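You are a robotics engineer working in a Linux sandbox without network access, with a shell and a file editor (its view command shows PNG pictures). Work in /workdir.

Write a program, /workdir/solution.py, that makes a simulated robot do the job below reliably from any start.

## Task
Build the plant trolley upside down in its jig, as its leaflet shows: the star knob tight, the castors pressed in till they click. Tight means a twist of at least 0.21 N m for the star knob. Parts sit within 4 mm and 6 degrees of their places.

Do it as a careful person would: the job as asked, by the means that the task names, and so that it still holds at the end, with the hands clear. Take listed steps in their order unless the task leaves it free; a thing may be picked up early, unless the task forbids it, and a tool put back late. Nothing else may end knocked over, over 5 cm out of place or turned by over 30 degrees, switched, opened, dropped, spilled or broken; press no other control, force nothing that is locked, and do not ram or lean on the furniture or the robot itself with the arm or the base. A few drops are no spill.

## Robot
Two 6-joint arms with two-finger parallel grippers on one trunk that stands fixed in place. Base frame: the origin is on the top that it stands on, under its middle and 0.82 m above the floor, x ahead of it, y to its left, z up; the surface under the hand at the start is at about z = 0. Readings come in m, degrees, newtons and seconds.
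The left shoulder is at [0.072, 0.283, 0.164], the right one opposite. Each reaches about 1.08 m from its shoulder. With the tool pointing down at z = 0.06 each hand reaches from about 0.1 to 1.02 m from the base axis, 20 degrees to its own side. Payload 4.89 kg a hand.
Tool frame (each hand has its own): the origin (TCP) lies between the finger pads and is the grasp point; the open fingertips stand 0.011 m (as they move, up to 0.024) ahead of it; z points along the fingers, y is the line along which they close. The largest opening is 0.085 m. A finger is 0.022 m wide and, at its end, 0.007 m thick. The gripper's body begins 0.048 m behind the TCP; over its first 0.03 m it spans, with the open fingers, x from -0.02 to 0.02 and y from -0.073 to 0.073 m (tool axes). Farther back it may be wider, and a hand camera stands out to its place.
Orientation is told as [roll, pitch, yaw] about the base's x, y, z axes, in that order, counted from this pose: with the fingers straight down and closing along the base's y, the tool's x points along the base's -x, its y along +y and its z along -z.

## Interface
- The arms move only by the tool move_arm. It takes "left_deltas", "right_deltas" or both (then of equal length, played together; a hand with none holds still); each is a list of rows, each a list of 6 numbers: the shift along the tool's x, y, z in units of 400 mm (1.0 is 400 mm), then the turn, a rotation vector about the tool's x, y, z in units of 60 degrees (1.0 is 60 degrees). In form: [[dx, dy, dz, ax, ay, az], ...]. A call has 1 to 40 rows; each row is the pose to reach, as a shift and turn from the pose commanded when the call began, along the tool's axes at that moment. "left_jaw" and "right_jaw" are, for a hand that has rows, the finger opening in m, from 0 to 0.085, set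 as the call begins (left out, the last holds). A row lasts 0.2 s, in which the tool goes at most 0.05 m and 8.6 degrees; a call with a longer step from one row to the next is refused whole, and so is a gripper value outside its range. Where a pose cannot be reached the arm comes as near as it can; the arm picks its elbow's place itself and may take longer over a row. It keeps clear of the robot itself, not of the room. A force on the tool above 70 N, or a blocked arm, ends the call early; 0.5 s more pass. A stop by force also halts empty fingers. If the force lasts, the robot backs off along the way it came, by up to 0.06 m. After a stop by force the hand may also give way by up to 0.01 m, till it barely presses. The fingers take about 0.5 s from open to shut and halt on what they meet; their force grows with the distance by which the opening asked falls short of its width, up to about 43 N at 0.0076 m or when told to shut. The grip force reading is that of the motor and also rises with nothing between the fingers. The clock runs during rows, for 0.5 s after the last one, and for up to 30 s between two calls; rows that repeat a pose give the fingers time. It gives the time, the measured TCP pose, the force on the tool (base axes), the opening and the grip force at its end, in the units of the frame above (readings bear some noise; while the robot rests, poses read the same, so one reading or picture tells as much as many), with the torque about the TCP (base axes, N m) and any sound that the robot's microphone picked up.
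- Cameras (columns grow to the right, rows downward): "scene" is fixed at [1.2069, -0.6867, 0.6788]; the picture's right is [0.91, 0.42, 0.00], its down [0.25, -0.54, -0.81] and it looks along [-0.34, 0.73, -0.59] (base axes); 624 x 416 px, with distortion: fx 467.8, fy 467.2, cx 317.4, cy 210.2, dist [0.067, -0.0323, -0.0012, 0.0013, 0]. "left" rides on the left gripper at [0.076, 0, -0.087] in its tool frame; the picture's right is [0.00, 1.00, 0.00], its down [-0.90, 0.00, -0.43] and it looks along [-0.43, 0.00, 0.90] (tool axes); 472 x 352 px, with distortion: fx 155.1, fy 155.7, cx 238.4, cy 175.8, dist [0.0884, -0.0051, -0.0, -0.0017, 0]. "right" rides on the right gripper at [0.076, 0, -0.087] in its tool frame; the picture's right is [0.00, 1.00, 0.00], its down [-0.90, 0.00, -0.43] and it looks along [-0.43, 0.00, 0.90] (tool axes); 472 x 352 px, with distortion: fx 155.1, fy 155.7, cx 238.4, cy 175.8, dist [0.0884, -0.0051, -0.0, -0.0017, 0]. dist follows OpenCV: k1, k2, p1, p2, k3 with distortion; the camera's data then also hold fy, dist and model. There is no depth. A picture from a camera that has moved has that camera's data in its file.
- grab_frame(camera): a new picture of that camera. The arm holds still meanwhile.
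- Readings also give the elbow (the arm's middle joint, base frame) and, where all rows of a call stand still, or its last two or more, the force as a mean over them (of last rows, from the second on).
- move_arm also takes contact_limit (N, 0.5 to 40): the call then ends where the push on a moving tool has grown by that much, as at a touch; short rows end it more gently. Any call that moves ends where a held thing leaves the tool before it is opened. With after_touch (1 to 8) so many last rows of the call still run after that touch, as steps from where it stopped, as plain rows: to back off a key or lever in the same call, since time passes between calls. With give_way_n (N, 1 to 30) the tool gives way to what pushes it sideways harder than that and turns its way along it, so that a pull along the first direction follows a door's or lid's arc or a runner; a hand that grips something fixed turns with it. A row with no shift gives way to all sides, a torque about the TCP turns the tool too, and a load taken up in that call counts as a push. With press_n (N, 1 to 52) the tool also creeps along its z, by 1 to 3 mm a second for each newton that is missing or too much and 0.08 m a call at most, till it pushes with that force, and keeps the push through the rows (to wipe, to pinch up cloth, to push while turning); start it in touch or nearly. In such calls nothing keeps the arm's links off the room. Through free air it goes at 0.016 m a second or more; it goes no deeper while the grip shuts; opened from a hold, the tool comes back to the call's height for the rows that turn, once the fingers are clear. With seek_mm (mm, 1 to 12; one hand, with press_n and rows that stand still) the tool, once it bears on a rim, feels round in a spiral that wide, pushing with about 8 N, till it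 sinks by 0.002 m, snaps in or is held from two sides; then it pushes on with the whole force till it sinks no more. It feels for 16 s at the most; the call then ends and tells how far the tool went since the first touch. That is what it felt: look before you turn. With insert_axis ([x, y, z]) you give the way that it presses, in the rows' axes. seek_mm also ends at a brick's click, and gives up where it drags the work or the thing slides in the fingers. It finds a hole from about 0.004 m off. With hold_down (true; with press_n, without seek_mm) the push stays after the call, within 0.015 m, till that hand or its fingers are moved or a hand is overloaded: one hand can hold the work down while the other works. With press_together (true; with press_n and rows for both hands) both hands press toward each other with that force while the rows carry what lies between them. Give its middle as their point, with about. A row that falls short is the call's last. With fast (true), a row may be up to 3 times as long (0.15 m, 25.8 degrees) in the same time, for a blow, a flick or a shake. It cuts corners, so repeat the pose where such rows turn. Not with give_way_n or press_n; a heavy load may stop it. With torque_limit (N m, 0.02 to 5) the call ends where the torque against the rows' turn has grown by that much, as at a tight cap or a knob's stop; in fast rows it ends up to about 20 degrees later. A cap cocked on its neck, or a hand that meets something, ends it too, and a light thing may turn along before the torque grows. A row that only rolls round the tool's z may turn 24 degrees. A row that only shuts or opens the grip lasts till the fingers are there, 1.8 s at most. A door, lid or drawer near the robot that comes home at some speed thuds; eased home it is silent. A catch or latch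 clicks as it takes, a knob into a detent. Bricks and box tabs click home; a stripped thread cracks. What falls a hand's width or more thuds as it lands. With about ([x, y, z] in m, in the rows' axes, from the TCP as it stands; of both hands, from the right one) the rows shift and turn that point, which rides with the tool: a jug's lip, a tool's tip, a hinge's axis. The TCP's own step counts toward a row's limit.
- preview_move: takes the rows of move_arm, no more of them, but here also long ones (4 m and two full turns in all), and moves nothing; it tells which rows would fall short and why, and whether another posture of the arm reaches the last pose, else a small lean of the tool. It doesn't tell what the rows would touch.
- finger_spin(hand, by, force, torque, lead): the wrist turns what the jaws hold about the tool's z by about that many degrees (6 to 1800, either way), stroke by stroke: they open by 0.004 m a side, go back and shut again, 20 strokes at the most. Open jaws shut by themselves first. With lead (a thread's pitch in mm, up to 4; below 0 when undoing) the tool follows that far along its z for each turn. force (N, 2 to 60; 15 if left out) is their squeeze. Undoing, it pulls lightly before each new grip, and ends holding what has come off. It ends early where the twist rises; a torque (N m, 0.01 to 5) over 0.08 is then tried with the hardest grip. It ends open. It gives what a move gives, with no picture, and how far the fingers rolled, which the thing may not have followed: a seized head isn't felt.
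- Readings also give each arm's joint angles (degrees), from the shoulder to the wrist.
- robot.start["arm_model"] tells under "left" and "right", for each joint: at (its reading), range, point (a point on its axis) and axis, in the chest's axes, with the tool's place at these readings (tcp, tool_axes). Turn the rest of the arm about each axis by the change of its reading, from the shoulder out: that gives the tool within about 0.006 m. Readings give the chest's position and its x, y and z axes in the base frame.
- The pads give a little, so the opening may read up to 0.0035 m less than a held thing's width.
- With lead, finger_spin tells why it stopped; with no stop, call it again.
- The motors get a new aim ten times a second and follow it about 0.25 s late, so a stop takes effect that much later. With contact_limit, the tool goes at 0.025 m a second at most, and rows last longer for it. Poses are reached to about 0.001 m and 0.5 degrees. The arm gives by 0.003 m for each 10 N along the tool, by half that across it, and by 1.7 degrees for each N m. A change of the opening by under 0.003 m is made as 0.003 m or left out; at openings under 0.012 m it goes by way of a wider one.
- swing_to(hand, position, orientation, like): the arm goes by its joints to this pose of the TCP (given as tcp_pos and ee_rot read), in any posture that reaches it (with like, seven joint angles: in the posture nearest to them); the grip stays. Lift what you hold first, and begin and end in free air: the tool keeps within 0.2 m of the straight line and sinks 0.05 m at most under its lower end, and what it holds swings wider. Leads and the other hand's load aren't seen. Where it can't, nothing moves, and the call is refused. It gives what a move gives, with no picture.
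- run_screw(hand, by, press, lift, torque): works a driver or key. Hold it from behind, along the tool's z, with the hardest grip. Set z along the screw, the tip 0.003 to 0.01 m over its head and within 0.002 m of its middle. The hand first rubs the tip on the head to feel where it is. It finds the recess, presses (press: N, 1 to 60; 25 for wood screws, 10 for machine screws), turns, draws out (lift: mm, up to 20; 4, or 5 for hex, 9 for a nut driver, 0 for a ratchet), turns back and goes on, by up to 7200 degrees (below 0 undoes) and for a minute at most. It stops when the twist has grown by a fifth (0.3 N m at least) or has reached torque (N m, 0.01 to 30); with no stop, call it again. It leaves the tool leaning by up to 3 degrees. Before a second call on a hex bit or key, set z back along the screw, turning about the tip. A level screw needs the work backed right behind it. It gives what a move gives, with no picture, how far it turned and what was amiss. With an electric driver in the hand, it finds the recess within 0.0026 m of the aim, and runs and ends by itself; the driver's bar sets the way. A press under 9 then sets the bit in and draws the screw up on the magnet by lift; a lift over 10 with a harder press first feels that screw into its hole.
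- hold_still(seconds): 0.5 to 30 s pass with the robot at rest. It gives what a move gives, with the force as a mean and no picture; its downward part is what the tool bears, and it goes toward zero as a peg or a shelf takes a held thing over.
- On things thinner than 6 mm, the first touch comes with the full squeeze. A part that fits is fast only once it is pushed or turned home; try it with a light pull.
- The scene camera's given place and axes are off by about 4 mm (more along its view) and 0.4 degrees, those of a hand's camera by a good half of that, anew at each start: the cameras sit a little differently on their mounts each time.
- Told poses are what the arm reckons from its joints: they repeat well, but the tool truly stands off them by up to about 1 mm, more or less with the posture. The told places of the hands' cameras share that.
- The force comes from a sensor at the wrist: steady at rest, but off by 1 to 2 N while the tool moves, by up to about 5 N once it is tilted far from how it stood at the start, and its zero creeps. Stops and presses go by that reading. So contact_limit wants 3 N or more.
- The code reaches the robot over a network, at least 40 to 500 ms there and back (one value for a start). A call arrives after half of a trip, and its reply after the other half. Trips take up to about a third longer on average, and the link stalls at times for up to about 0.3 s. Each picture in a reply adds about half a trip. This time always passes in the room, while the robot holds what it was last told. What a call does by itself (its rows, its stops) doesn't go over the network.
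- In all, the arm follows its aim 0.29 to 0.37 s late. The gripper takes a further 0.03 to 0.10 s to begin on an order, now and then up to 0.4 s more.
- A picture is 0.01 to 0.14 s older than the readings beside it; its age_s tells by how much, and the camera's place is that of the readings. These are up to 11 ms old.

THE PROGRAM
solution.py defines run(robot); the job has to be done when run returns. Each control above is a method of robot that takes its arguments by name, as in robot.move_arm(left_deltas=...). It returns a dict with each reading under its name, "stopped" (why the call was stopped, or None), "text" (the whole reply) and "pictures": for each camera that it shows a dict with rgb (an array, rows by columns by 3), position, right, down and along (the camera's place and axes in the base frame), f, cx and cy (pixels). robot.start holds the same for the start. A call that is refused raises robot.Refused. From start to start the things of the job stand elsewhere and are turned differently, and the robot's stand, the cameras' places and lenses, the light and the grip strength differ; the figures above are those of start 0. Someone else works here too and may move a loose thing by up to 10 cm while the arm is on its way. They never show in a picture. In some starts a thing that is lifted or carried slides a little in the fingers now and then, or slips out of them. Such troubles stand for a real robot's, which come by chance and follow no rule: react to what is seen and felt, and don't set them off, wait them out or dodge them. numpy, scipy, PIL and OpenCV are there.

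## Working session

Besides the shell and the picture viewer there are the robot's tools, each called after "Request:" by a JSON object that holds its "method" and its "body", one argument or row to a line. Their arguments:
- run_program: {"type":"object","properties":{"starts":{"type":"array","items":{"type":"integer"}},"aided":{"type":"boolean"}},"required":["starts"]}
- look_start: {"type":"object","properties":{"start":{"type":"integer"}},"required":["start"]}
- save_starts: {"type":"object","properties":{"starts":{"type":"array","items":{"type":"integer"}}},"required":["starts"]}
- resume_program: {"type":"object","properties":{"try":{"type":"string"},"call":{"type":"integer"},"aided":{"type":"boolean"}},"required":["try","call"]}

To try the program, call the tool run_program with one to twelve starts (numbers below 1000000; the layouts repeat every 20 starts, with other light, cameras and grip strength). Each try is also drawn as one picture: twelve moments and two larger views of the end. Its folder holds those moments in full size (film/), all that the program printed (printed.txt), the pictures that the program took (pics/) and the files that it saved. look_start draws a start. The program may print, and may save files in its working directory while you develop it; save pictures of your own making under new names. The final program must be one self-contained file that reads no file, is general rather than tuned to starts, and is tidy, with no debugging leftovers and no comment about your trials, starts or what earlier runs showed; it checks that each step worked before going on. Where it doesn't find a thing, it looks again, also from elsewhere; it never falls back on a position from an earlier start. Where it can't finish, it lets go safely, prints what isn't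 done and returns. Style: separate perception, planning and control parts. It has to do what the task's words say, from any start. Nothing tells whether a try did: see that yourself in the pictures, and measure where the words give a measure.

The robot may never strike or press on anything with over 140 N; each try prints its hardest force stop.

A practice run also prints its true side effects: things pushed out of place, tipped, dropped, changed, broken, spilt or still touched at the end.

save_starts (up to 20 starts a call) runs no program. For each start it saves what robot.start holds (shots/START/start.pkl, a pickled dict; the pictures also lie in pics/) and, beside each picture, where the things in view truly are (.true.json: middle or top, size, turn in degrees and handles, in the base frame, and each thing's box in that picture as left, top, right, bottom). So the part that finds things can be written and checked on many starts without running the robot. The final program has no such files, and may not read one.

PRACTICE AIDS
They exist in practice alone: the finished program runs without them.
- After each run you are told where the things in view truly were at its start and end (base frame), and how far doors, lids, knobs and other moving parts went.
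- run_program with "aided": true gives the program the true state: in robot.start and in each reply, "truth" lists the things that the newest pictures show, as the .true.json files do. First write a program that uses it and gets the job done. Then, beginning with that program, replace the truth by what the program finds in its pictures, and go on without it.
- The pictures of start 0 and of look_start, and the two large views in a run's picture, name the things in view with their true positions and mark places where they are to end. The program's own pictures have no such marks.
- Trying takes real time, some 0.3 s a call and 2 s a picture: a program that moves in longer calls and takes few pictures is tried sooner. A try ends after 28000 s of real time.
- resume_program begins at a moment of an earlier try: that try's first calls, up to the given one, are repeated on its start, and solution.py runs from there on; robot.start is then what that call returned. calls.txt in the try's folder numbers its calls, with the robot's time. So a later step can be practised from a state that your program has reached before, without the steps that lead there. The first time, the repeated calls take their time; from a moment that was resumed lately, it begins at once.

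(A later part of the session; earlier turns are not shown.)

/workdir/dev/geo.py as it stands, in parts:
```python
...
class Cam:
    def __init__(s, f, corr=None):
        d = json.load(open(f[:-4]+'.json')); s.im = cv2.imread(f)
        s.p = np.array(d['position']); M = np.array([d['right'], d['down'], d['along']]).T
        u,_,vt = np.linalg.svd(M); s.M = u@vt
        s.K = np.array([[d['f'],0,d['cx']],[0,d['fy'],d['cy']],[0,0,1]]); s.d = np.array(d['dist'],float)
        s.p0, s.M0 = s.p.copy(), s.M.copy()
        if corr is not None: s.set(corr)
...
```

View /tmp/m.png

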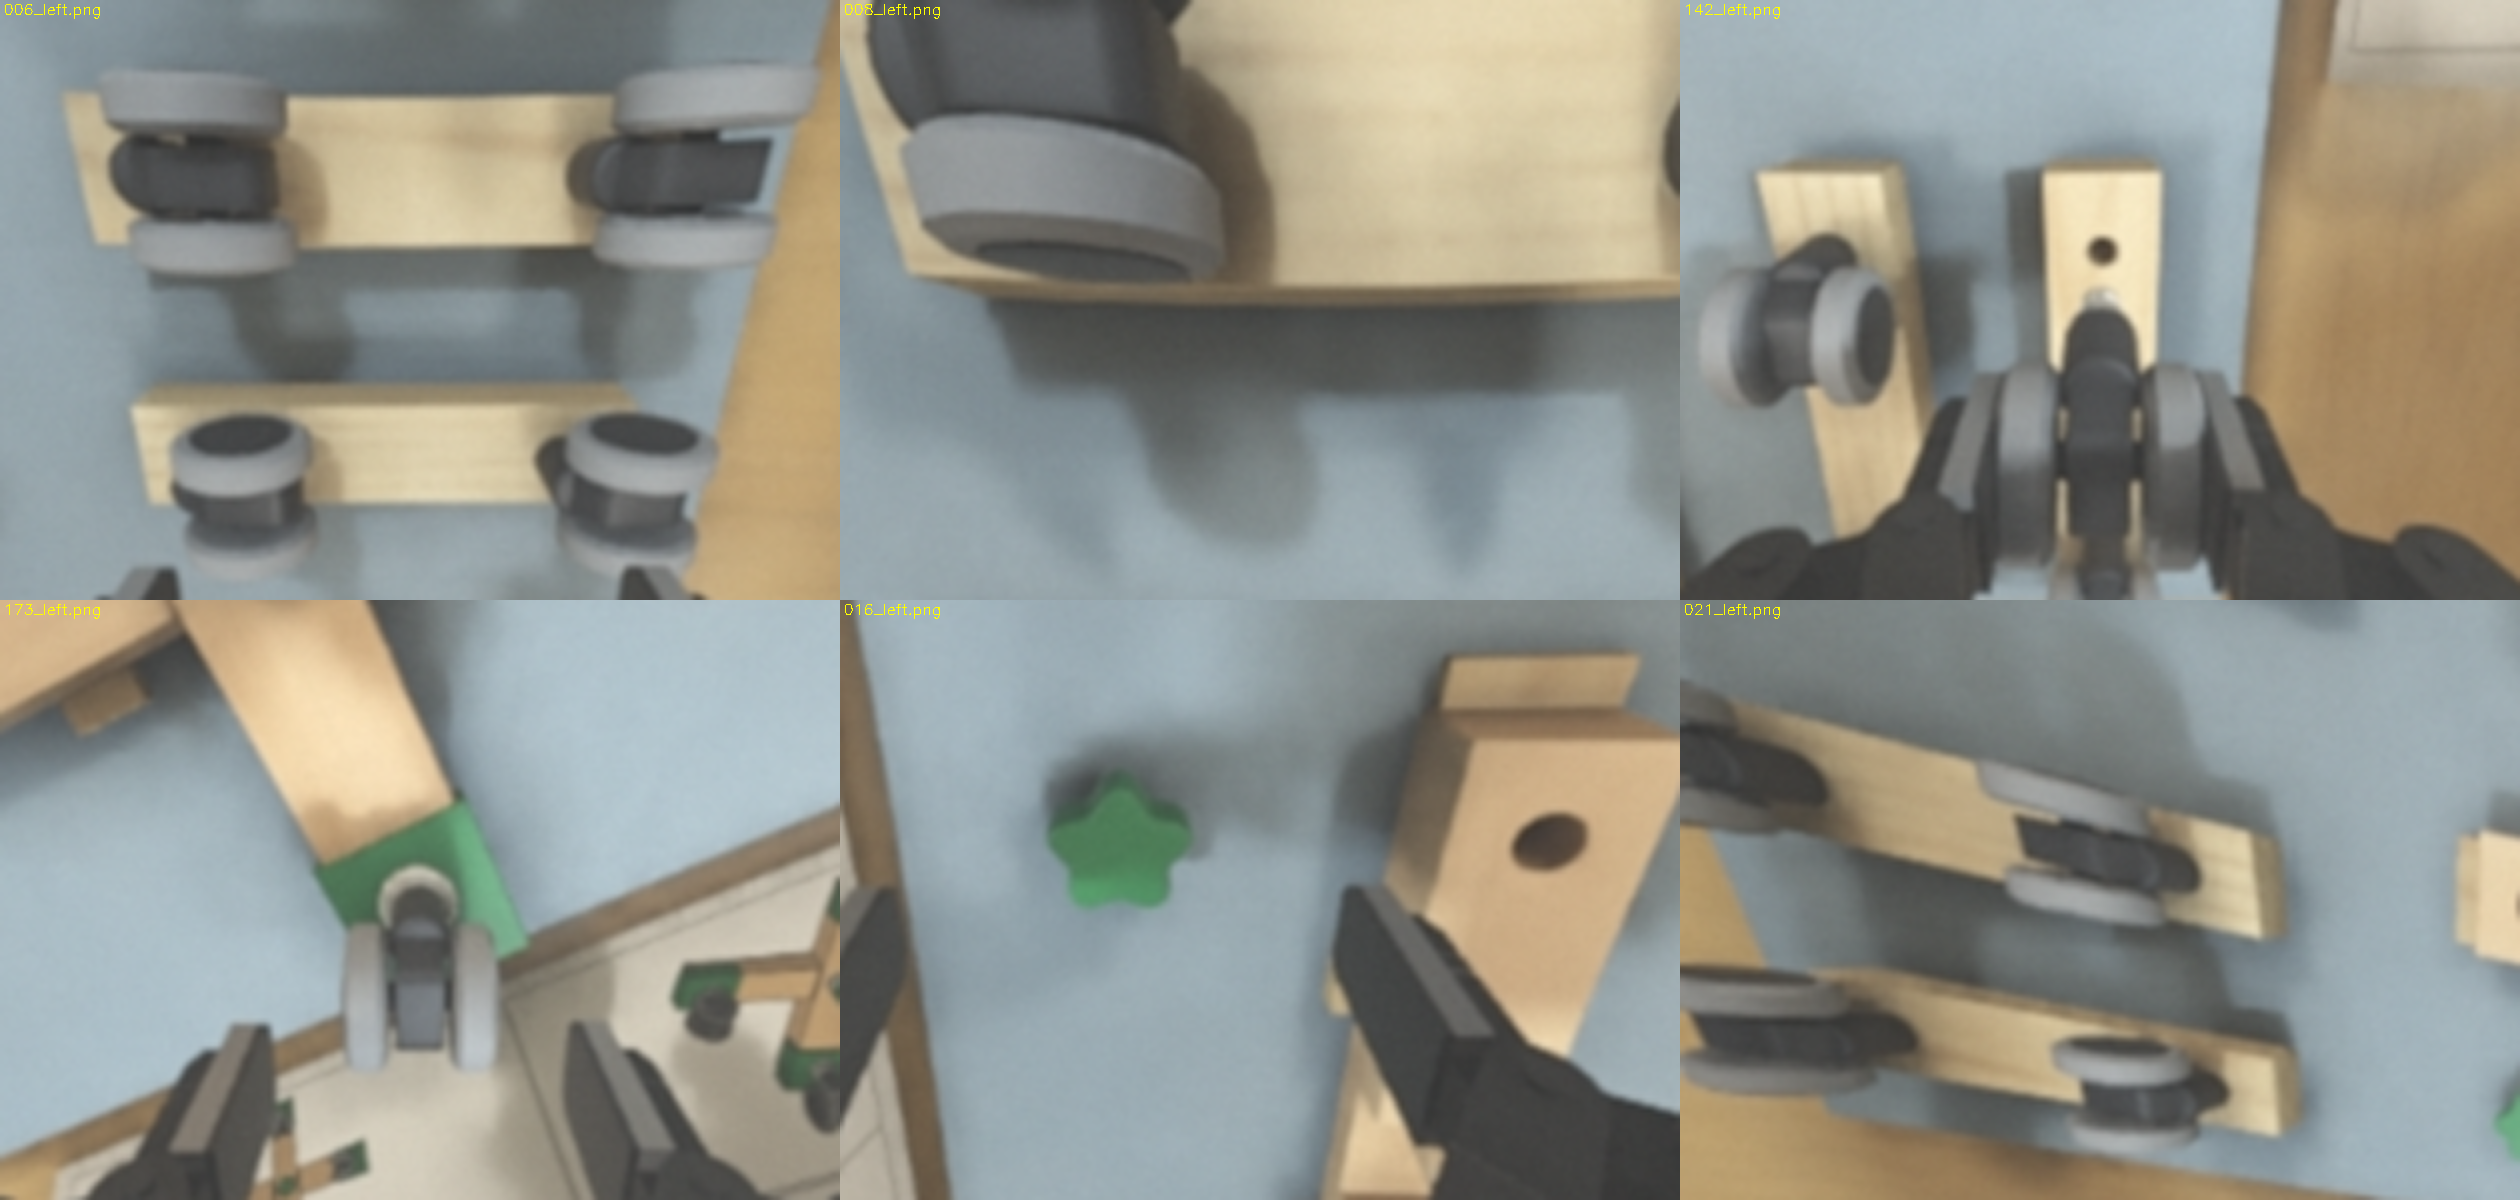

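```bash
mkdir -p /workdir/src; cd /workdir; cat > src/0_head.py <<'EOF'
"""Builds the plant trolley upside down in its jig.

The file has five parts: geometry, the kit's shapes, perception, planning and control.
The job at its end strings them together. Lengths are in m, angles in degrees, forces in N,
and a pose is a 4 x 4 matrix in the robot's base frame.
"""
import itertools
from dataclasses import dataclass, field

import cv2
import numpy as np
from scipy.optimize import least_squares
from scipy.spatial import ConvexHull
from scipy.spatial.transform import Rotation


# ======================================================================================
# Geometry
# ======================================================================================

UP = np.array([0.0, 0.0, 1.0])
FINGERS_DOWN = np.diag([-1.0, 1.0, -1.0, 1.0])
inverse = np.linalg.inv
length = np.linalg.norm


def frame(x=0.0, y=0.0, z=0.0, yaw=0.0, pitch=0.0, roll=0.0):
    pose = np.eye(4)
    pose[:3, :3] = Rotation.from_euler('xyz', [roll, pitch, yaw], degrees=True).as_matrix()
    pose[:3, 3] = x, y, z
    return pose


def place(pose):
    return pose[..., :3, 3]


def heading(pose):
    return np.degrees(np.arctan2(pose[1, 0], pose[0, 0]))


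def tilt(pose):
    return np.degrees(np.arccos(np.clip(pose[2, 2], -1, 1)))


def levelled(pose):
    return frame(*place(pose), yaw=heading(pose))


def shifted(pose, shift):
    moved = pose.copy()
    moved[..., :3, 3] += shift
    return moved


def twisted(pose, twist):
    """The pose moved by a shift and a rotation vector along its own axes."""
    step = np.eye(4)
    step[:3, :3] = Rotation.from_rotvec(twist[3:]).as_matrix()
    step[:3, 3] = twist[:3]
    return pose @ step


def twist_between(first, second):
    step = inverse(first) @ second
    return np.r_[place(step), Rotation.from_matrix(step[:3, :3]).as_rotvec()]


def carried(pose, points):
    """Points given in a pose's own axes, in the axes of its parent."""
    return np.asarray(points) @ np.swapaxes(pose[..., :3, :3], -1, -2) + place(pose)[..., None, :]


def unit(vectors):
    return vectors / np.maximum(length(vectors, axis=-1, keepdims=True), 1e-12)


def wrapped(angle):
    return (angle + 180) % 360 - 180


def circle(radius, z=0.0, x=0.0, y=0.0, count=32):
    angles = np.linspace(0, 2 * np.pi, count, endpoint=False)
    return np.c_[x + radius * np.cos(angles), y + radius * np.sin(angles), np.full(count, z)]


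def cylinder(radius, low, high, x=0.0, y=0.0):
    return np.vstack([circle(radius, low, x, y), circle(radius, high, x, y)])


def cuboid(low, high):
    return np.array(list(itertools.product(*zip(low, high))), float)


@dataclass
class Box:
    pose: np.ndarray
    half: np.ndarray

    @staticmethod
    def around(pose, low, high):
        low, high = np.array(low), np.array(high)
        return Box(pose @ frame(*(low + high) / 2), (high - low) / 2)

    def distance(self, points):
        beyond = np.abs((points - place(self.pose)) @ self.pose[:3, :3]) - self.half
        return length(np.maximum(beyond, 0), axis=-1) + np.minimum(beyond.max(axis=-1), 0)


# ======================================================================================
# The kit and the gripper
# ======================================================================================

# Colour directions in which a shape stands out from what surrounds it.
GREENER = (-0.5, 1.0, -0.5)
WARMER = (0.7, 0.0, -0.7)
LIGHTER = (0.58, 0.58, 0.58)
DARKER = (-0.58, -0.58, -0.58)
ANY = (0.0, 0.0, 0.0)


class Piece:
    """A convex solid or flat mark of a part, with the contrast that its outline shows."""

    def __init__(self, cloud, contrast=None, stuff=None):
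        self.cloud, self.contrast, self.stuff = np.asarray(cloud, float), contrast, stuff
        self.planes = None if stuff is None else np.unique(ConvexHull(self.cloud).equations.round(7), axis=0)


@dataclass(eq=False)
class Kind:
    """A kind of part. Its origin lies on its axis, and z points up when it is fitted."""
    name: str
    pieces: list
    turns: tuple = (0,)         # turns about z that leave it the same
    width: float = 0.0          # between the finger pads, which close along its y
    depth: float = 0.0          # of the fingers' lowest corner under the origin
    bite: float = 1.0           # how far over that corner the pads may first meet it
    spots: tuple = (0.0,)       # where along x it may be gripped
    travel: float = 0.0         # from first meeting its seat to sitting in it
    low: np.ndarray = field(init=False)
    high: np.ndarray = field(init=False)

    def __post_init__(self):
        cloud = np.vstack([piece.cloud for piece in self.pieces])
        self.low, self.high = cloud.min(axis=0), cloud.max(axis=0)


ROUND = tuple(range(0, 360, 15))
HOLE_PITCH = 0.115              # from the bolt to each castor hole
BEAM_HEIGHT = 0.024
BOLT_HEIGHT = 0.011             # over the beams' top
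LEAFLET_SIZE = (0.42, 0.309)
LEAFLET_SLOPE = 59.0


def beam_pieces(*spans):
    pieces = [Piece(circle(0.0075, x=x), DARKER) for x in (-HOLE_PITCH, HOLE_PITCH)]
    return pieces + [Piece(cuboid((a, -0.022, -BEAM_HEIGHT), (b, 0.022, 0)), WARMER, 'wood') for a, b in spans]


def knob_pieces():
    lobes = [Piece(cylinder(0.0055, -0.010, 0, x, y), GREENER, 'green') for x, y, _ in circle(0.012, count=5)]
    return lobes + [Piece(cylinder(0.0125, -0.010, 0), GREENER, 'green'),
                    Piece(cylinder(0.008, -0.021, -0.010), GREENER, 'green')]


def castor_pieces():
    pieces = [Piece(cylinder(0.008, 0, 0.02), DARKER, 'dark'),
              Piece(cuboid((0, -0.007, 0.008), (0.032, 0.007, 0.032)), None, 'dark'),
              Piece(cylinder(0.004, -0.020, 0), ANY, 'steel')]
    for roll in (90, -90):
        axle = frame(x=0.014, z=0.0265, roll=roll)
        tyre = np.vstack([cylinder(0.020, 0.0105, 0.018), cylinder(0.019, 0.0095, 0.019)])
        pieces += [Piece(carried(axle, tyre), ANY, 'tyre'), Piece(carried(axle, circle(0.014, 0.019)), DARKER)]
    return pieces


HOLE = Kind('hole', [Piece(circle(0.0075), DARKER)])
STUDDED_BEAM = Kind('studded beam', beam_pieces((-0.14, 0.14)), (0, 180))
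CROSS_BEAM = Kind('cross beam', beam_pieces((-0.14, 0.14)) + [Piece(circle(0.004), DARKER)], (0, 180),
                  width=0.044, depth=0.019, spots=(-0.047, 0.047), travel=0.024)
WASHER = Kind('washer', [Piece(cylinder(0.015, -0.003, 0), ANY, 'steel'), Piece(circle(0.0035), ANY)], ROUND,
              width=0.030, depth=0.0058, bite=0.0028, travel=BOLT_HEIGHT)
KNOB = Kind('star knob', knob_pieces(), tuple(range(0, 360, 72)), width=0.033, depth=0.012, travel=0.008)
GUARD = Kind('end guard', [Piece(cuboid((-0.022, -0.0255, -0.018), (0.0295, 0.0255, 0)), GREENER, 'green'),
                           Piece(circle(0.0075), DARKER)],
             width=0.051, depth=0.012, bite=0.005, spots=(0.003, -0.006), travel=0.015)
SOCKET = Kind('socket', [Piece(circle(0.011), LIGHTER), Piece(circle(0.0047), DARKER),
                         Piece(cylinder(0.011, -0.006, 0), None, 'white'),
                         Piece(cylinder(0.007, -0.026, -0.006), None, 'white')], ROUND,
              width=0.022, depth=0.0075, bite=0.0025, travel=0.020)
CASTOR = Kind('castor', castor_pieces(), width=0.038, depth=-0.014, spots=(0.009,), travel=0.020)

PAD_WIDTH = 0.022
FULL_OPENING = 0.085
CAMERA_IN_TOOL = (0.076, 0.0, -0.087)


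def fingertip_reach(opening):
    """How far the fingertips stand ahead of the TCP."""
    return np.interp(opening, [0.022, 0.03, 0.044, 0.055, 0.07, 0.085], [0.0243, 0.0237, 0.0223, 0.0206, 0.0165, 0.011])


def gripper_pieces(opening):
    """The gripper as its camera sees it, in the tool's axes."""
    tip, gap = fingertip_reach(opening), opening / 2
    pad = cuboid((-0.0125, gap - 0.001, tip - 0.04), (0.0125, gap + 0.010, tip + 0.001))
    back = np.vstack([cuboid((-0.009, gap, tip - 0.012), (0.009, gap + 0.016, tip - 0.011)),
                      cuboid((-0.02, gap - 0.012, tip - 0.05), (0.02, gap + 0.03, tip - 0.04))])
    link = np.vstack([back[8:], cuboid((-0.02, 0.0, -0.07), (0.02, 0.075, -0.052))])
    clouds = [cloud * (1, side, 1) for cloud in (pad, back, link) for side in (1, -1)]
    return [Piece(cloud, None, 'gripper') for cloud in clouds + [cuboid((-0.035, -0.04, -0.07), (0.035, 0.04, -0.045))]]


@dataclass(eq=False)
class Part:
    kind: Kind
    pose: np.ndarray
    fitted: bool = False

    @property
    def box(self):
        return Box.around(self.pose, self.kind.low, self.kind.high)


@dataclass
class World:
    """What is known of the bench."""
    board: Box
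    leaflet: Box
    jig: np.ndarray = None      # pose of the studded beam
    parts: list = field(default_factory=list)
    racks: list = field(default_factory=list)

    @property
    def floor(self):
        return place(self.board.pose)[2] + self.board.half[2]

    def loose(self, kind):
        return [part for part in self.parts if part.kind is kind and not part.fitted]
EOF
cat > src/1_perception.py <<'EOF'


# ======================================================================================
# Perception
# ======================================================================================

BOARD_COLOUR = np.array([140.0, 163.0, 180.0])
FAINTEST_EDGE = 5.0             # grey levels a pixel


class View:
    """A picture with its camera's geometry and the things that stand in the camera's way."""

    def __init__(self, picture, mount=np.zeros(6), screens=()):
        self.rgb = cv2.GaussianBlur(np.asarray(picture['rgb'], np.float32)[..., :3], (0, 0), 0.6)
        left, _, right = np.linalg.svd(np.array([picture['right'], picture['down'], picture['along']]).T)
        self.told = np.eye(4)
        self.told[:3, :3], self.told[:3, 3] = left @ right, picture['position']
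        self.focal = np.array([picture['f'], picture.get('fy', picture['f'])])
        self.centre = np.array([picture['cx'], picture['cy']])
        self.lens = np.array(picture.get('dist', np.zeros(5)), float)
        self.screens = list(screens)
        self.remount(mount)

    def remount(self, mount):
        self.pose = twisted(self.told, mount)

    def balance(self, board):
        """Scales the colours so that the kit's board has its usual one."""
        grid = np.stack(np.meshgrid(np.linspace(-1, 1, 60), np.linspace(-1, 1, 60), [1]), -1).reshape(-1, 3)
        points = carried(board.pose, grid * board.half)
        pixels = self.project(points)
        weights = self.shows(points) / length(points - place(self.pose), axis=1) ** 2
        colours = self.colours(pixels)
        weights *= colours[:, 2] > 1.04 * colours[:, 0]
        weights *= colours[:, 2] > 0.95 * colours[:, 1]
        if np.count_nonzero(weights) > 20:
            order = np.argsort(colours.sum(axis=1))
            share = np.cumsum(weights[order]) / weights.sum()
            lit = order[(share > 0.5) & (share <= 0.9) & (weights[order] > 0)]
            if len(lit):
                self.rgb *= (BOARD_COLOUR / np.median(colours[lit], axis=0)).astype(np.float32)

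    def flat(self, points):
        local = (points - place(self.pose)) @ self.pose[:3, :3]
        return local[..., :2] / np.maximum(local[..., 2:], 1e-3)

    def project(self, points):
        x, y = np.moveaxis(np.clip(self.flat(points), -2.5, 2.5), -1, 0)
        k1, k2, p1, p2, k3 = self.lens
        square = x * x + y * y
        bounded = np.minimum(square, 4.0)
        scale = 1 + bounded * (k1 + bounded * (k2 + bounded * k3))
        bent = [x * scale + 2 * p1 * x * y + p2 * (square + 2 * x * x),
                y * scale + p1 * (square + 2 * y * y) + 2 * p2 * x * y]
        return np.stack(bent, axis=-1) * self.focal + self.centre

    def colours(self, pixels, image=None):
        image = self.rgb if image is None else image
        flat = pixels.reshape(-1, 2).astype(np.float32)
        padded = np.vstack([flat, np.zeros((-len(flat) % 512 + 512, 2), np.float32)]).reshape(-1, 512, 2)
        values = cv2.remap(image, padded, None, cv2.INTER_LINEAR, borderMode=cv2.BORDER_REPLICATE)
        return values.reshape(-1, 3)[:len(flat)].reshape(pixels.shape[:-1] + (3,))

    def shows(self, points):
        """Which points lie in the picture with nothing known in front of them."""
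        pixels = self.project(points)
        seen = np.all((pixels > 3) & (pixels < np.array(self.rgb.shape[1::-1]) - 4), axis=-1)
        seen &= (points - place(self.pose)) @ self.pose[:3, 2] > 0.01
        for pose, pieces in self.screens:
            local, eye = carried(inverse(pose), points), place(inverse(pose) @ self.pose)
            for piece in pieces:
                if piece.stuff:
                    seen &= ~crosses(local, eye, piece.planes, grow=0.001)
        return seen


def crosses(points, eye, planes, grow=0.0, nearest=0.0):
    """Which lines of sight from points to an eye pass through a convex solid."""
    outside = points @ planes[:, :3].T + planes[:, 3] - grow
    rate = (eye - points) @ planes[:, :3].T
    at = -outside / np.where(np.abs(rate) < 1e-12, 1e-12, rate)
    enters = np.where(rate < -1e-12, at, -np.inf).max(axis=1)
    leaves = np.where(rate >= -1e-12, at, np.inf).min(axis=1)
    return np.maximum(enters, nearest) < np.minimum(leaves, 1.0)


@dataclass
class Outline:
    """Samples of the edges that a part would show: points in its axes and normals in the picture."""
    points: np.ndarray
    normals: np.ndarray
    contrasts: np.ndarray
    owners: np.ndarray


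def outline_of(view, kind, pose, spacing=1.5):
    eye = place(inverse(pose) @ view.pose)
    samples = []
    for number, piece in enumerate(kind.pieces):
        if piece.contrast is None:
            continue
        flat = view.flat(carried(pose, piece.cloud)) * view.focal
        order = cv2.convexHull(flat.astype(np.float32), returnPoints=False)[:, 0]
        order = np.r_[order, order[0]]
        run = np.r_[0, np.cumsum(length(np.diff(flat[order], axis=0), axis=1))]
        count = int(np.clip(run[-1] / spacing, 12, 160))
        steps = (np.arange(count) + 0.5) * run[-1] / count
        before, points, after = (np.stack([np.interp((steps + ahead) % run[-1], run, axis)
                                           for axis in piece.cloud[order].T], axis=1) for ahead in (-0.7, 0, 0.7))
        along = unit(view.project(carried(pose, after)) - view.project(carried(pose, before)))
        seen = view.shows(carried(pose, points))
        for other in kind.pieces:
            if other.stuff and other is not piece:
                seen &= ~crosses(points, eye, other.planes, -0.0003, -1.0 if other.stuff == piece.stuff else 0.0)
        samples.append(np.c_[points, along[:, 1], -along[:, 0], np.tile(piece.contrast + (number,), (count, 1))][seen])
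    samples = np.vstack(samples)
    return Outline(samples[:, :3], samples[:, 3:5], samples[:, 5:8], samples[:, 8].astype(int))


def edge_strength(view, pixels, outline):
    """How sharply the colour steps at these pixels (..., sample, 2) in the way the outline expects."""
    step = (view.colours(pixels - 0.7 * outline.normals) - view.colours(pixels + 0.7 * outline.normals)) / 1.4
    return np.where(outline.contrasts.any(axis=1), (step * outline.contrasts).sum(axis=-1), length(step, axis=-1))


def nearest_edges(view, pixels, outline, reach):
    """For each sample: how far along its normal the picture's edge lies, and how much to trust it."""
    offsets = np.arange(-reach - 0.5, reach + 0.75, 0.5)
    strength = edge_strength(view, pixels + offsets[:, None, None] * outline.normals, outline)
    inner, before, after = strength[1:-1], strength[:-2], strength[2:]
    peaks = np.where((inner >= before) & (inner >= after), inner, 0)
    best = (peaks * np.exp(-0.5 * (offsets[1:-1, None] / reach) ** 2)).argmax(axis=0), np.arange(len(pixels))
    bend = np.minimum(before[best] - 2 * inner[best] + after[best], -1e-6)
    gaps = offsets[1:-1][best[0]] + 0.25 * np.clip((before[best] - after[best]) / bend, -1, 1)
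    return gaps, np.clip((peaks[best] - 0.6 * FAINTEST_EDGE) / (1.4 * FAINTEST_EDGE), 0, 1)


def fit(views, kind, guess, spread, pivot=None, reaches=(3.0, 2.0, 2.0, 1.5)):
    """Moves a pose till the part's outline lies on the pictures' edges.

    spread tells how far the pose may be off, as three shifts and three turns along the pivot's axes.
    Returns the pose and the share of the outline that the pictures bear out.
    """
    pivot = frame(*place(guess)) if pivot is None else pivot
    held = inverse(pivot) @ guess
    scale = np.r_[spread[:3], np.radians(spread[3:])]
    state = np.zeros(6)
    for reach in reaches:
        pose = twisted(pivot, state * scale) @ held
        nudged = [twisted(pivot, (state + 0.01 * axis) * scale) @ held for axis in np.eye(6)]
        slopes, gaps, trust = [], [], []
        for view in views:
            outline = outline_of(view, kind, pose)
            pixels = view.project(carried(pose, outline.points))
            moves = view.project(carried(np.array(nudged), outline.points)) - pixels
            slopes.append((moves * outline.normals).sum(axis=-1).T / 0.01)
            for collected, found in zip((gaps, trust), nearest_edges(view, pixels, outline, reach)):
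                collected.append(found)
        slopes, gaps, trust = np.vstack(slopes), np.concatenate(gaps), np.concatenate(trust)
        if len(gaps) < 10:
            return guess, 0.0
        step = np.zeros(6)
        for _ in range(5):
            weights = trust / (1 + ((gaps - slopes @ step) / (0.3 * reach)) ** 2) ** 2
            step = np.linalg.solve(slopes.T * weights @ slopes + np.eye(6), slopes.T * weights @ gaps - state)
        state += step
    return twisted(pivot, state * scale) @ held, float(np.mean(trust * (np.abs(gaps - slopes @ step) < 0.9)))


def sweep(view, kind, guess, radius, yaws=(0,), axes=np.eye(3)[:2]):
    """The pose near a guess, shifted along two axes and turned about the vertical, with the strongest edges."""
    pitch = max(length(place(guess) - place(view.pose)) / view.focal[0], radius / 12)
    steps = np.arange(-np.ceil(radius / pitch), np.ceil(radius / pitch) + 1) * pitch
    shifts = np.stack(np.meshgrid(steps, steps), axis=-1).reshape(-1, 2) @ axes
    best, best_pose = -np.inf, guess
    for yaw in yaws:
        pose = shifted(frame(yaw=yaw) @ shifted(guess, -place(guess)), place(guess))
        outline = outline_of(view, kind, pose, spacing=2.5)
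        if len(outline.points) >= 8:
            strength = edge_strength(view, view.project(carried(pose, outline.points) + shifts[:, None]), outline)
            score = np.tanh(strength / (4 * FAINTEST_EDGE)).mean(axis=1)
            if score.max() > best:
                best, best_pose = score.max(), shifted(pose, shifts[score.argmax()])
    return best_pose
EOF
cat > dev/lib.py <<'EOF'
import glob, json, os, pickle, sys, cv2, numpy as np
src=''.join(open(f).read() for f in sorted(glob.glob('/workdir/src/[0-9]_*.py')))
open('/tmp/sol_dev.py','w').write(src); sys.path.insert(0,'/tmp')
from sol_dev import *
import sol_dev as S
np.set_printoptions(precision=4,suppress=True,linewidth=170)
def load(f):
    d=json.load(open(f[:-4]+'.json')); d['rgb']=cv2.imread(f)[...,::-1]; return d
CAMT=np.eye(4); CAMT[:3,:3]=np.array([[0,1,0],[-0.902,0,-0.4316],[-0.4316,0,0.902]]).T; CAMT[:3,3]=CAMERA_IN_TOOL
BOARD=Box(frame(0.855,0.09,0.006),np.array([0.155,0.43,0.006]))
def hview(f,w=0.085,mount=np.zeros(6)):
    v=View(load(f),mount); v.tool=v.told@inverse(CAMT); v.screens=[(v.tool,gripper_pieces(w))]; v.balance(BOARD); return v
def overlay(v,items,sc=5,half=45,centre=None,label=''):
    if centre is None:
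        k,p=items[0]; centre=v.project(carried(p,[(k.low+k.high)/2]))[0]
    x0,y0=np.round(centre-half).astype(int)
    M=np.array([[sc,0,(0.5-x0)*sc-0.5],[0,sc,(0.5-y0)*sc-0.5]],float)
    im=cv2.warpAffine(np.clip(v.rgb,0,255).astype(np.uint8)[...,::-1].copy(),M,(2*half*sc,2*half*sc),flags=cv2.INTER_CUBIC)
    for k,p in items:
        o=outline_of(v,k,p)
        if not len(o.points): continue
        px=v.project(carried(p,o.points)); g,t=nearest_edges(v,px,o,1.5)
        for q,gg,tt in zip(px,g,t):
            cv2.circle(im,tuple(int(a) for a in np.round(M@[q[0],q[1],1])),1,(0,255,255) if tt>0.5 and abs(gg)<0.9 else (0,0,255),-1)
    cv2.putText(im,label,(3,14),0,0.45,(255,0,255),1)
    return im
def sheet(ims,cols,out='/tmp/m.png'):
    ims=list(ims); h=max(i.shape[0] for i in ims); w=max(i.shape[1] for i in ims)
    ims=[cv2.copyMakeBorder(i,0,h-i.shape[0],0,w-i.shape[1],0) for i in ims]
    while len(ims)%cols: ims.append(np.zeros_like(ims[0]))
    cv2.imwrite(out,np.vstack([np.hstack(ims[i:i+cols]) for i in range(0,len(ims),cols)]))
EOF
cat > dev/p1.py <<'EOF'
from lib import *
import time
c0=np.load('/workdir/dev/c0.npy'); P='/workdir/runs/003_start0/pics/'
ims=[]
SP=(0.005,0.005,0,0,0,5)
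for f,k,g in [('006_left',CASTOR,frame(0.755,0.34,0.035,90,2)),('006_left',CASTOR,frame(0.84,0.34,0.035,90,2)),('006_left',CASTOR,frame(0.84,0.455,0.035,90,2)),('021_left',CASTOR,frame(0.755,0.34,0.035,90,2)),
   ('016_left',KNOB,frame(0.76,0.2,0.033,90)),('013_left',KNOB,frame(0.76,0.2,0.033,90)),('010_left',WASHER,frame(0.95,0.2,0.027)),('008_left',WASHER,frame(0.95,0.2,0.027)),
   ('008_left',SOCKET,frame(0.955,0.365,0.04)),('013_left',STUDDED_BEAM,frame(0.855,0.09,0.036,90)),('029_right',GUARD,frame(0.82,-0.207,0.03,180)),('034_right',CROSS_BEAM,frame(0.855,-0.125,0.036))]:
    v=hview(P+f+'.png',mount=c0 if 'left' in f else np.zeros(6))
    t=time.time(); p=sweep(v,k,g,0.006,(0,) if k.turns is ROUND else range(-4,5,2) if k is not KNOB else range(0,72,8)); t1=time.time()
    p,s=fit([v],k,p,SP)
    print(f,k.name,np.round((place(p)-place(g))*1000,2),round(heading(p),2),round(s,2),'%.2f %.2f'%(t1-t,time.time()-t1))
    big='beam' in k.name
    ims.append(overlay(v,[(k,p)],*( (1,200) if big else (5,40)),label=f+' %.2f'%s))
sheet(ims,4)
EOF
cd dev; python3 p1.py
```

```text
006_left castor [ 0.03 -1.29  0.  ] 90.21 0.54 0.03 0.02
006_left castor [ 1.43 -0.98  0.  ] 90.67 0.67 0.02 0.02
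006_left castor [ 1.1  -0.07  0.  ] 89.17 0.75 0.02 0.02
021_left castor [-2.19  0.43  0.  ] 90.29 0.78 0.02 0.02
016_left star knob [-1.24 -1.98  0.  ] 90.46 0.54 0.05 0.02
013_left star knob [-0.32 -2.    0.  ] 89.81 0.61 0.05 0.02
010_left washer [-0.17 -1.89  0.  ] 0.07 0.79 0.00 0.01
008_left washer [ 0.87 -3.65  0.  ] 0.18 0.52 0.00 0.01
008_left socket [ 0.6 -1.9  0. ] 0.03 0.83 0.00 0.01
013_left studded beam [-0.21 -1.95  0.  ] 90.03 0.76 0.02 0.01
029_right end guard [ 0.36 -0.32  0.  ] 179.9 0.57 0.01 0.01
034_right cross beam [ 2.04 -7.84  0.  ] 0.25 0.58 0.02 0.01
```

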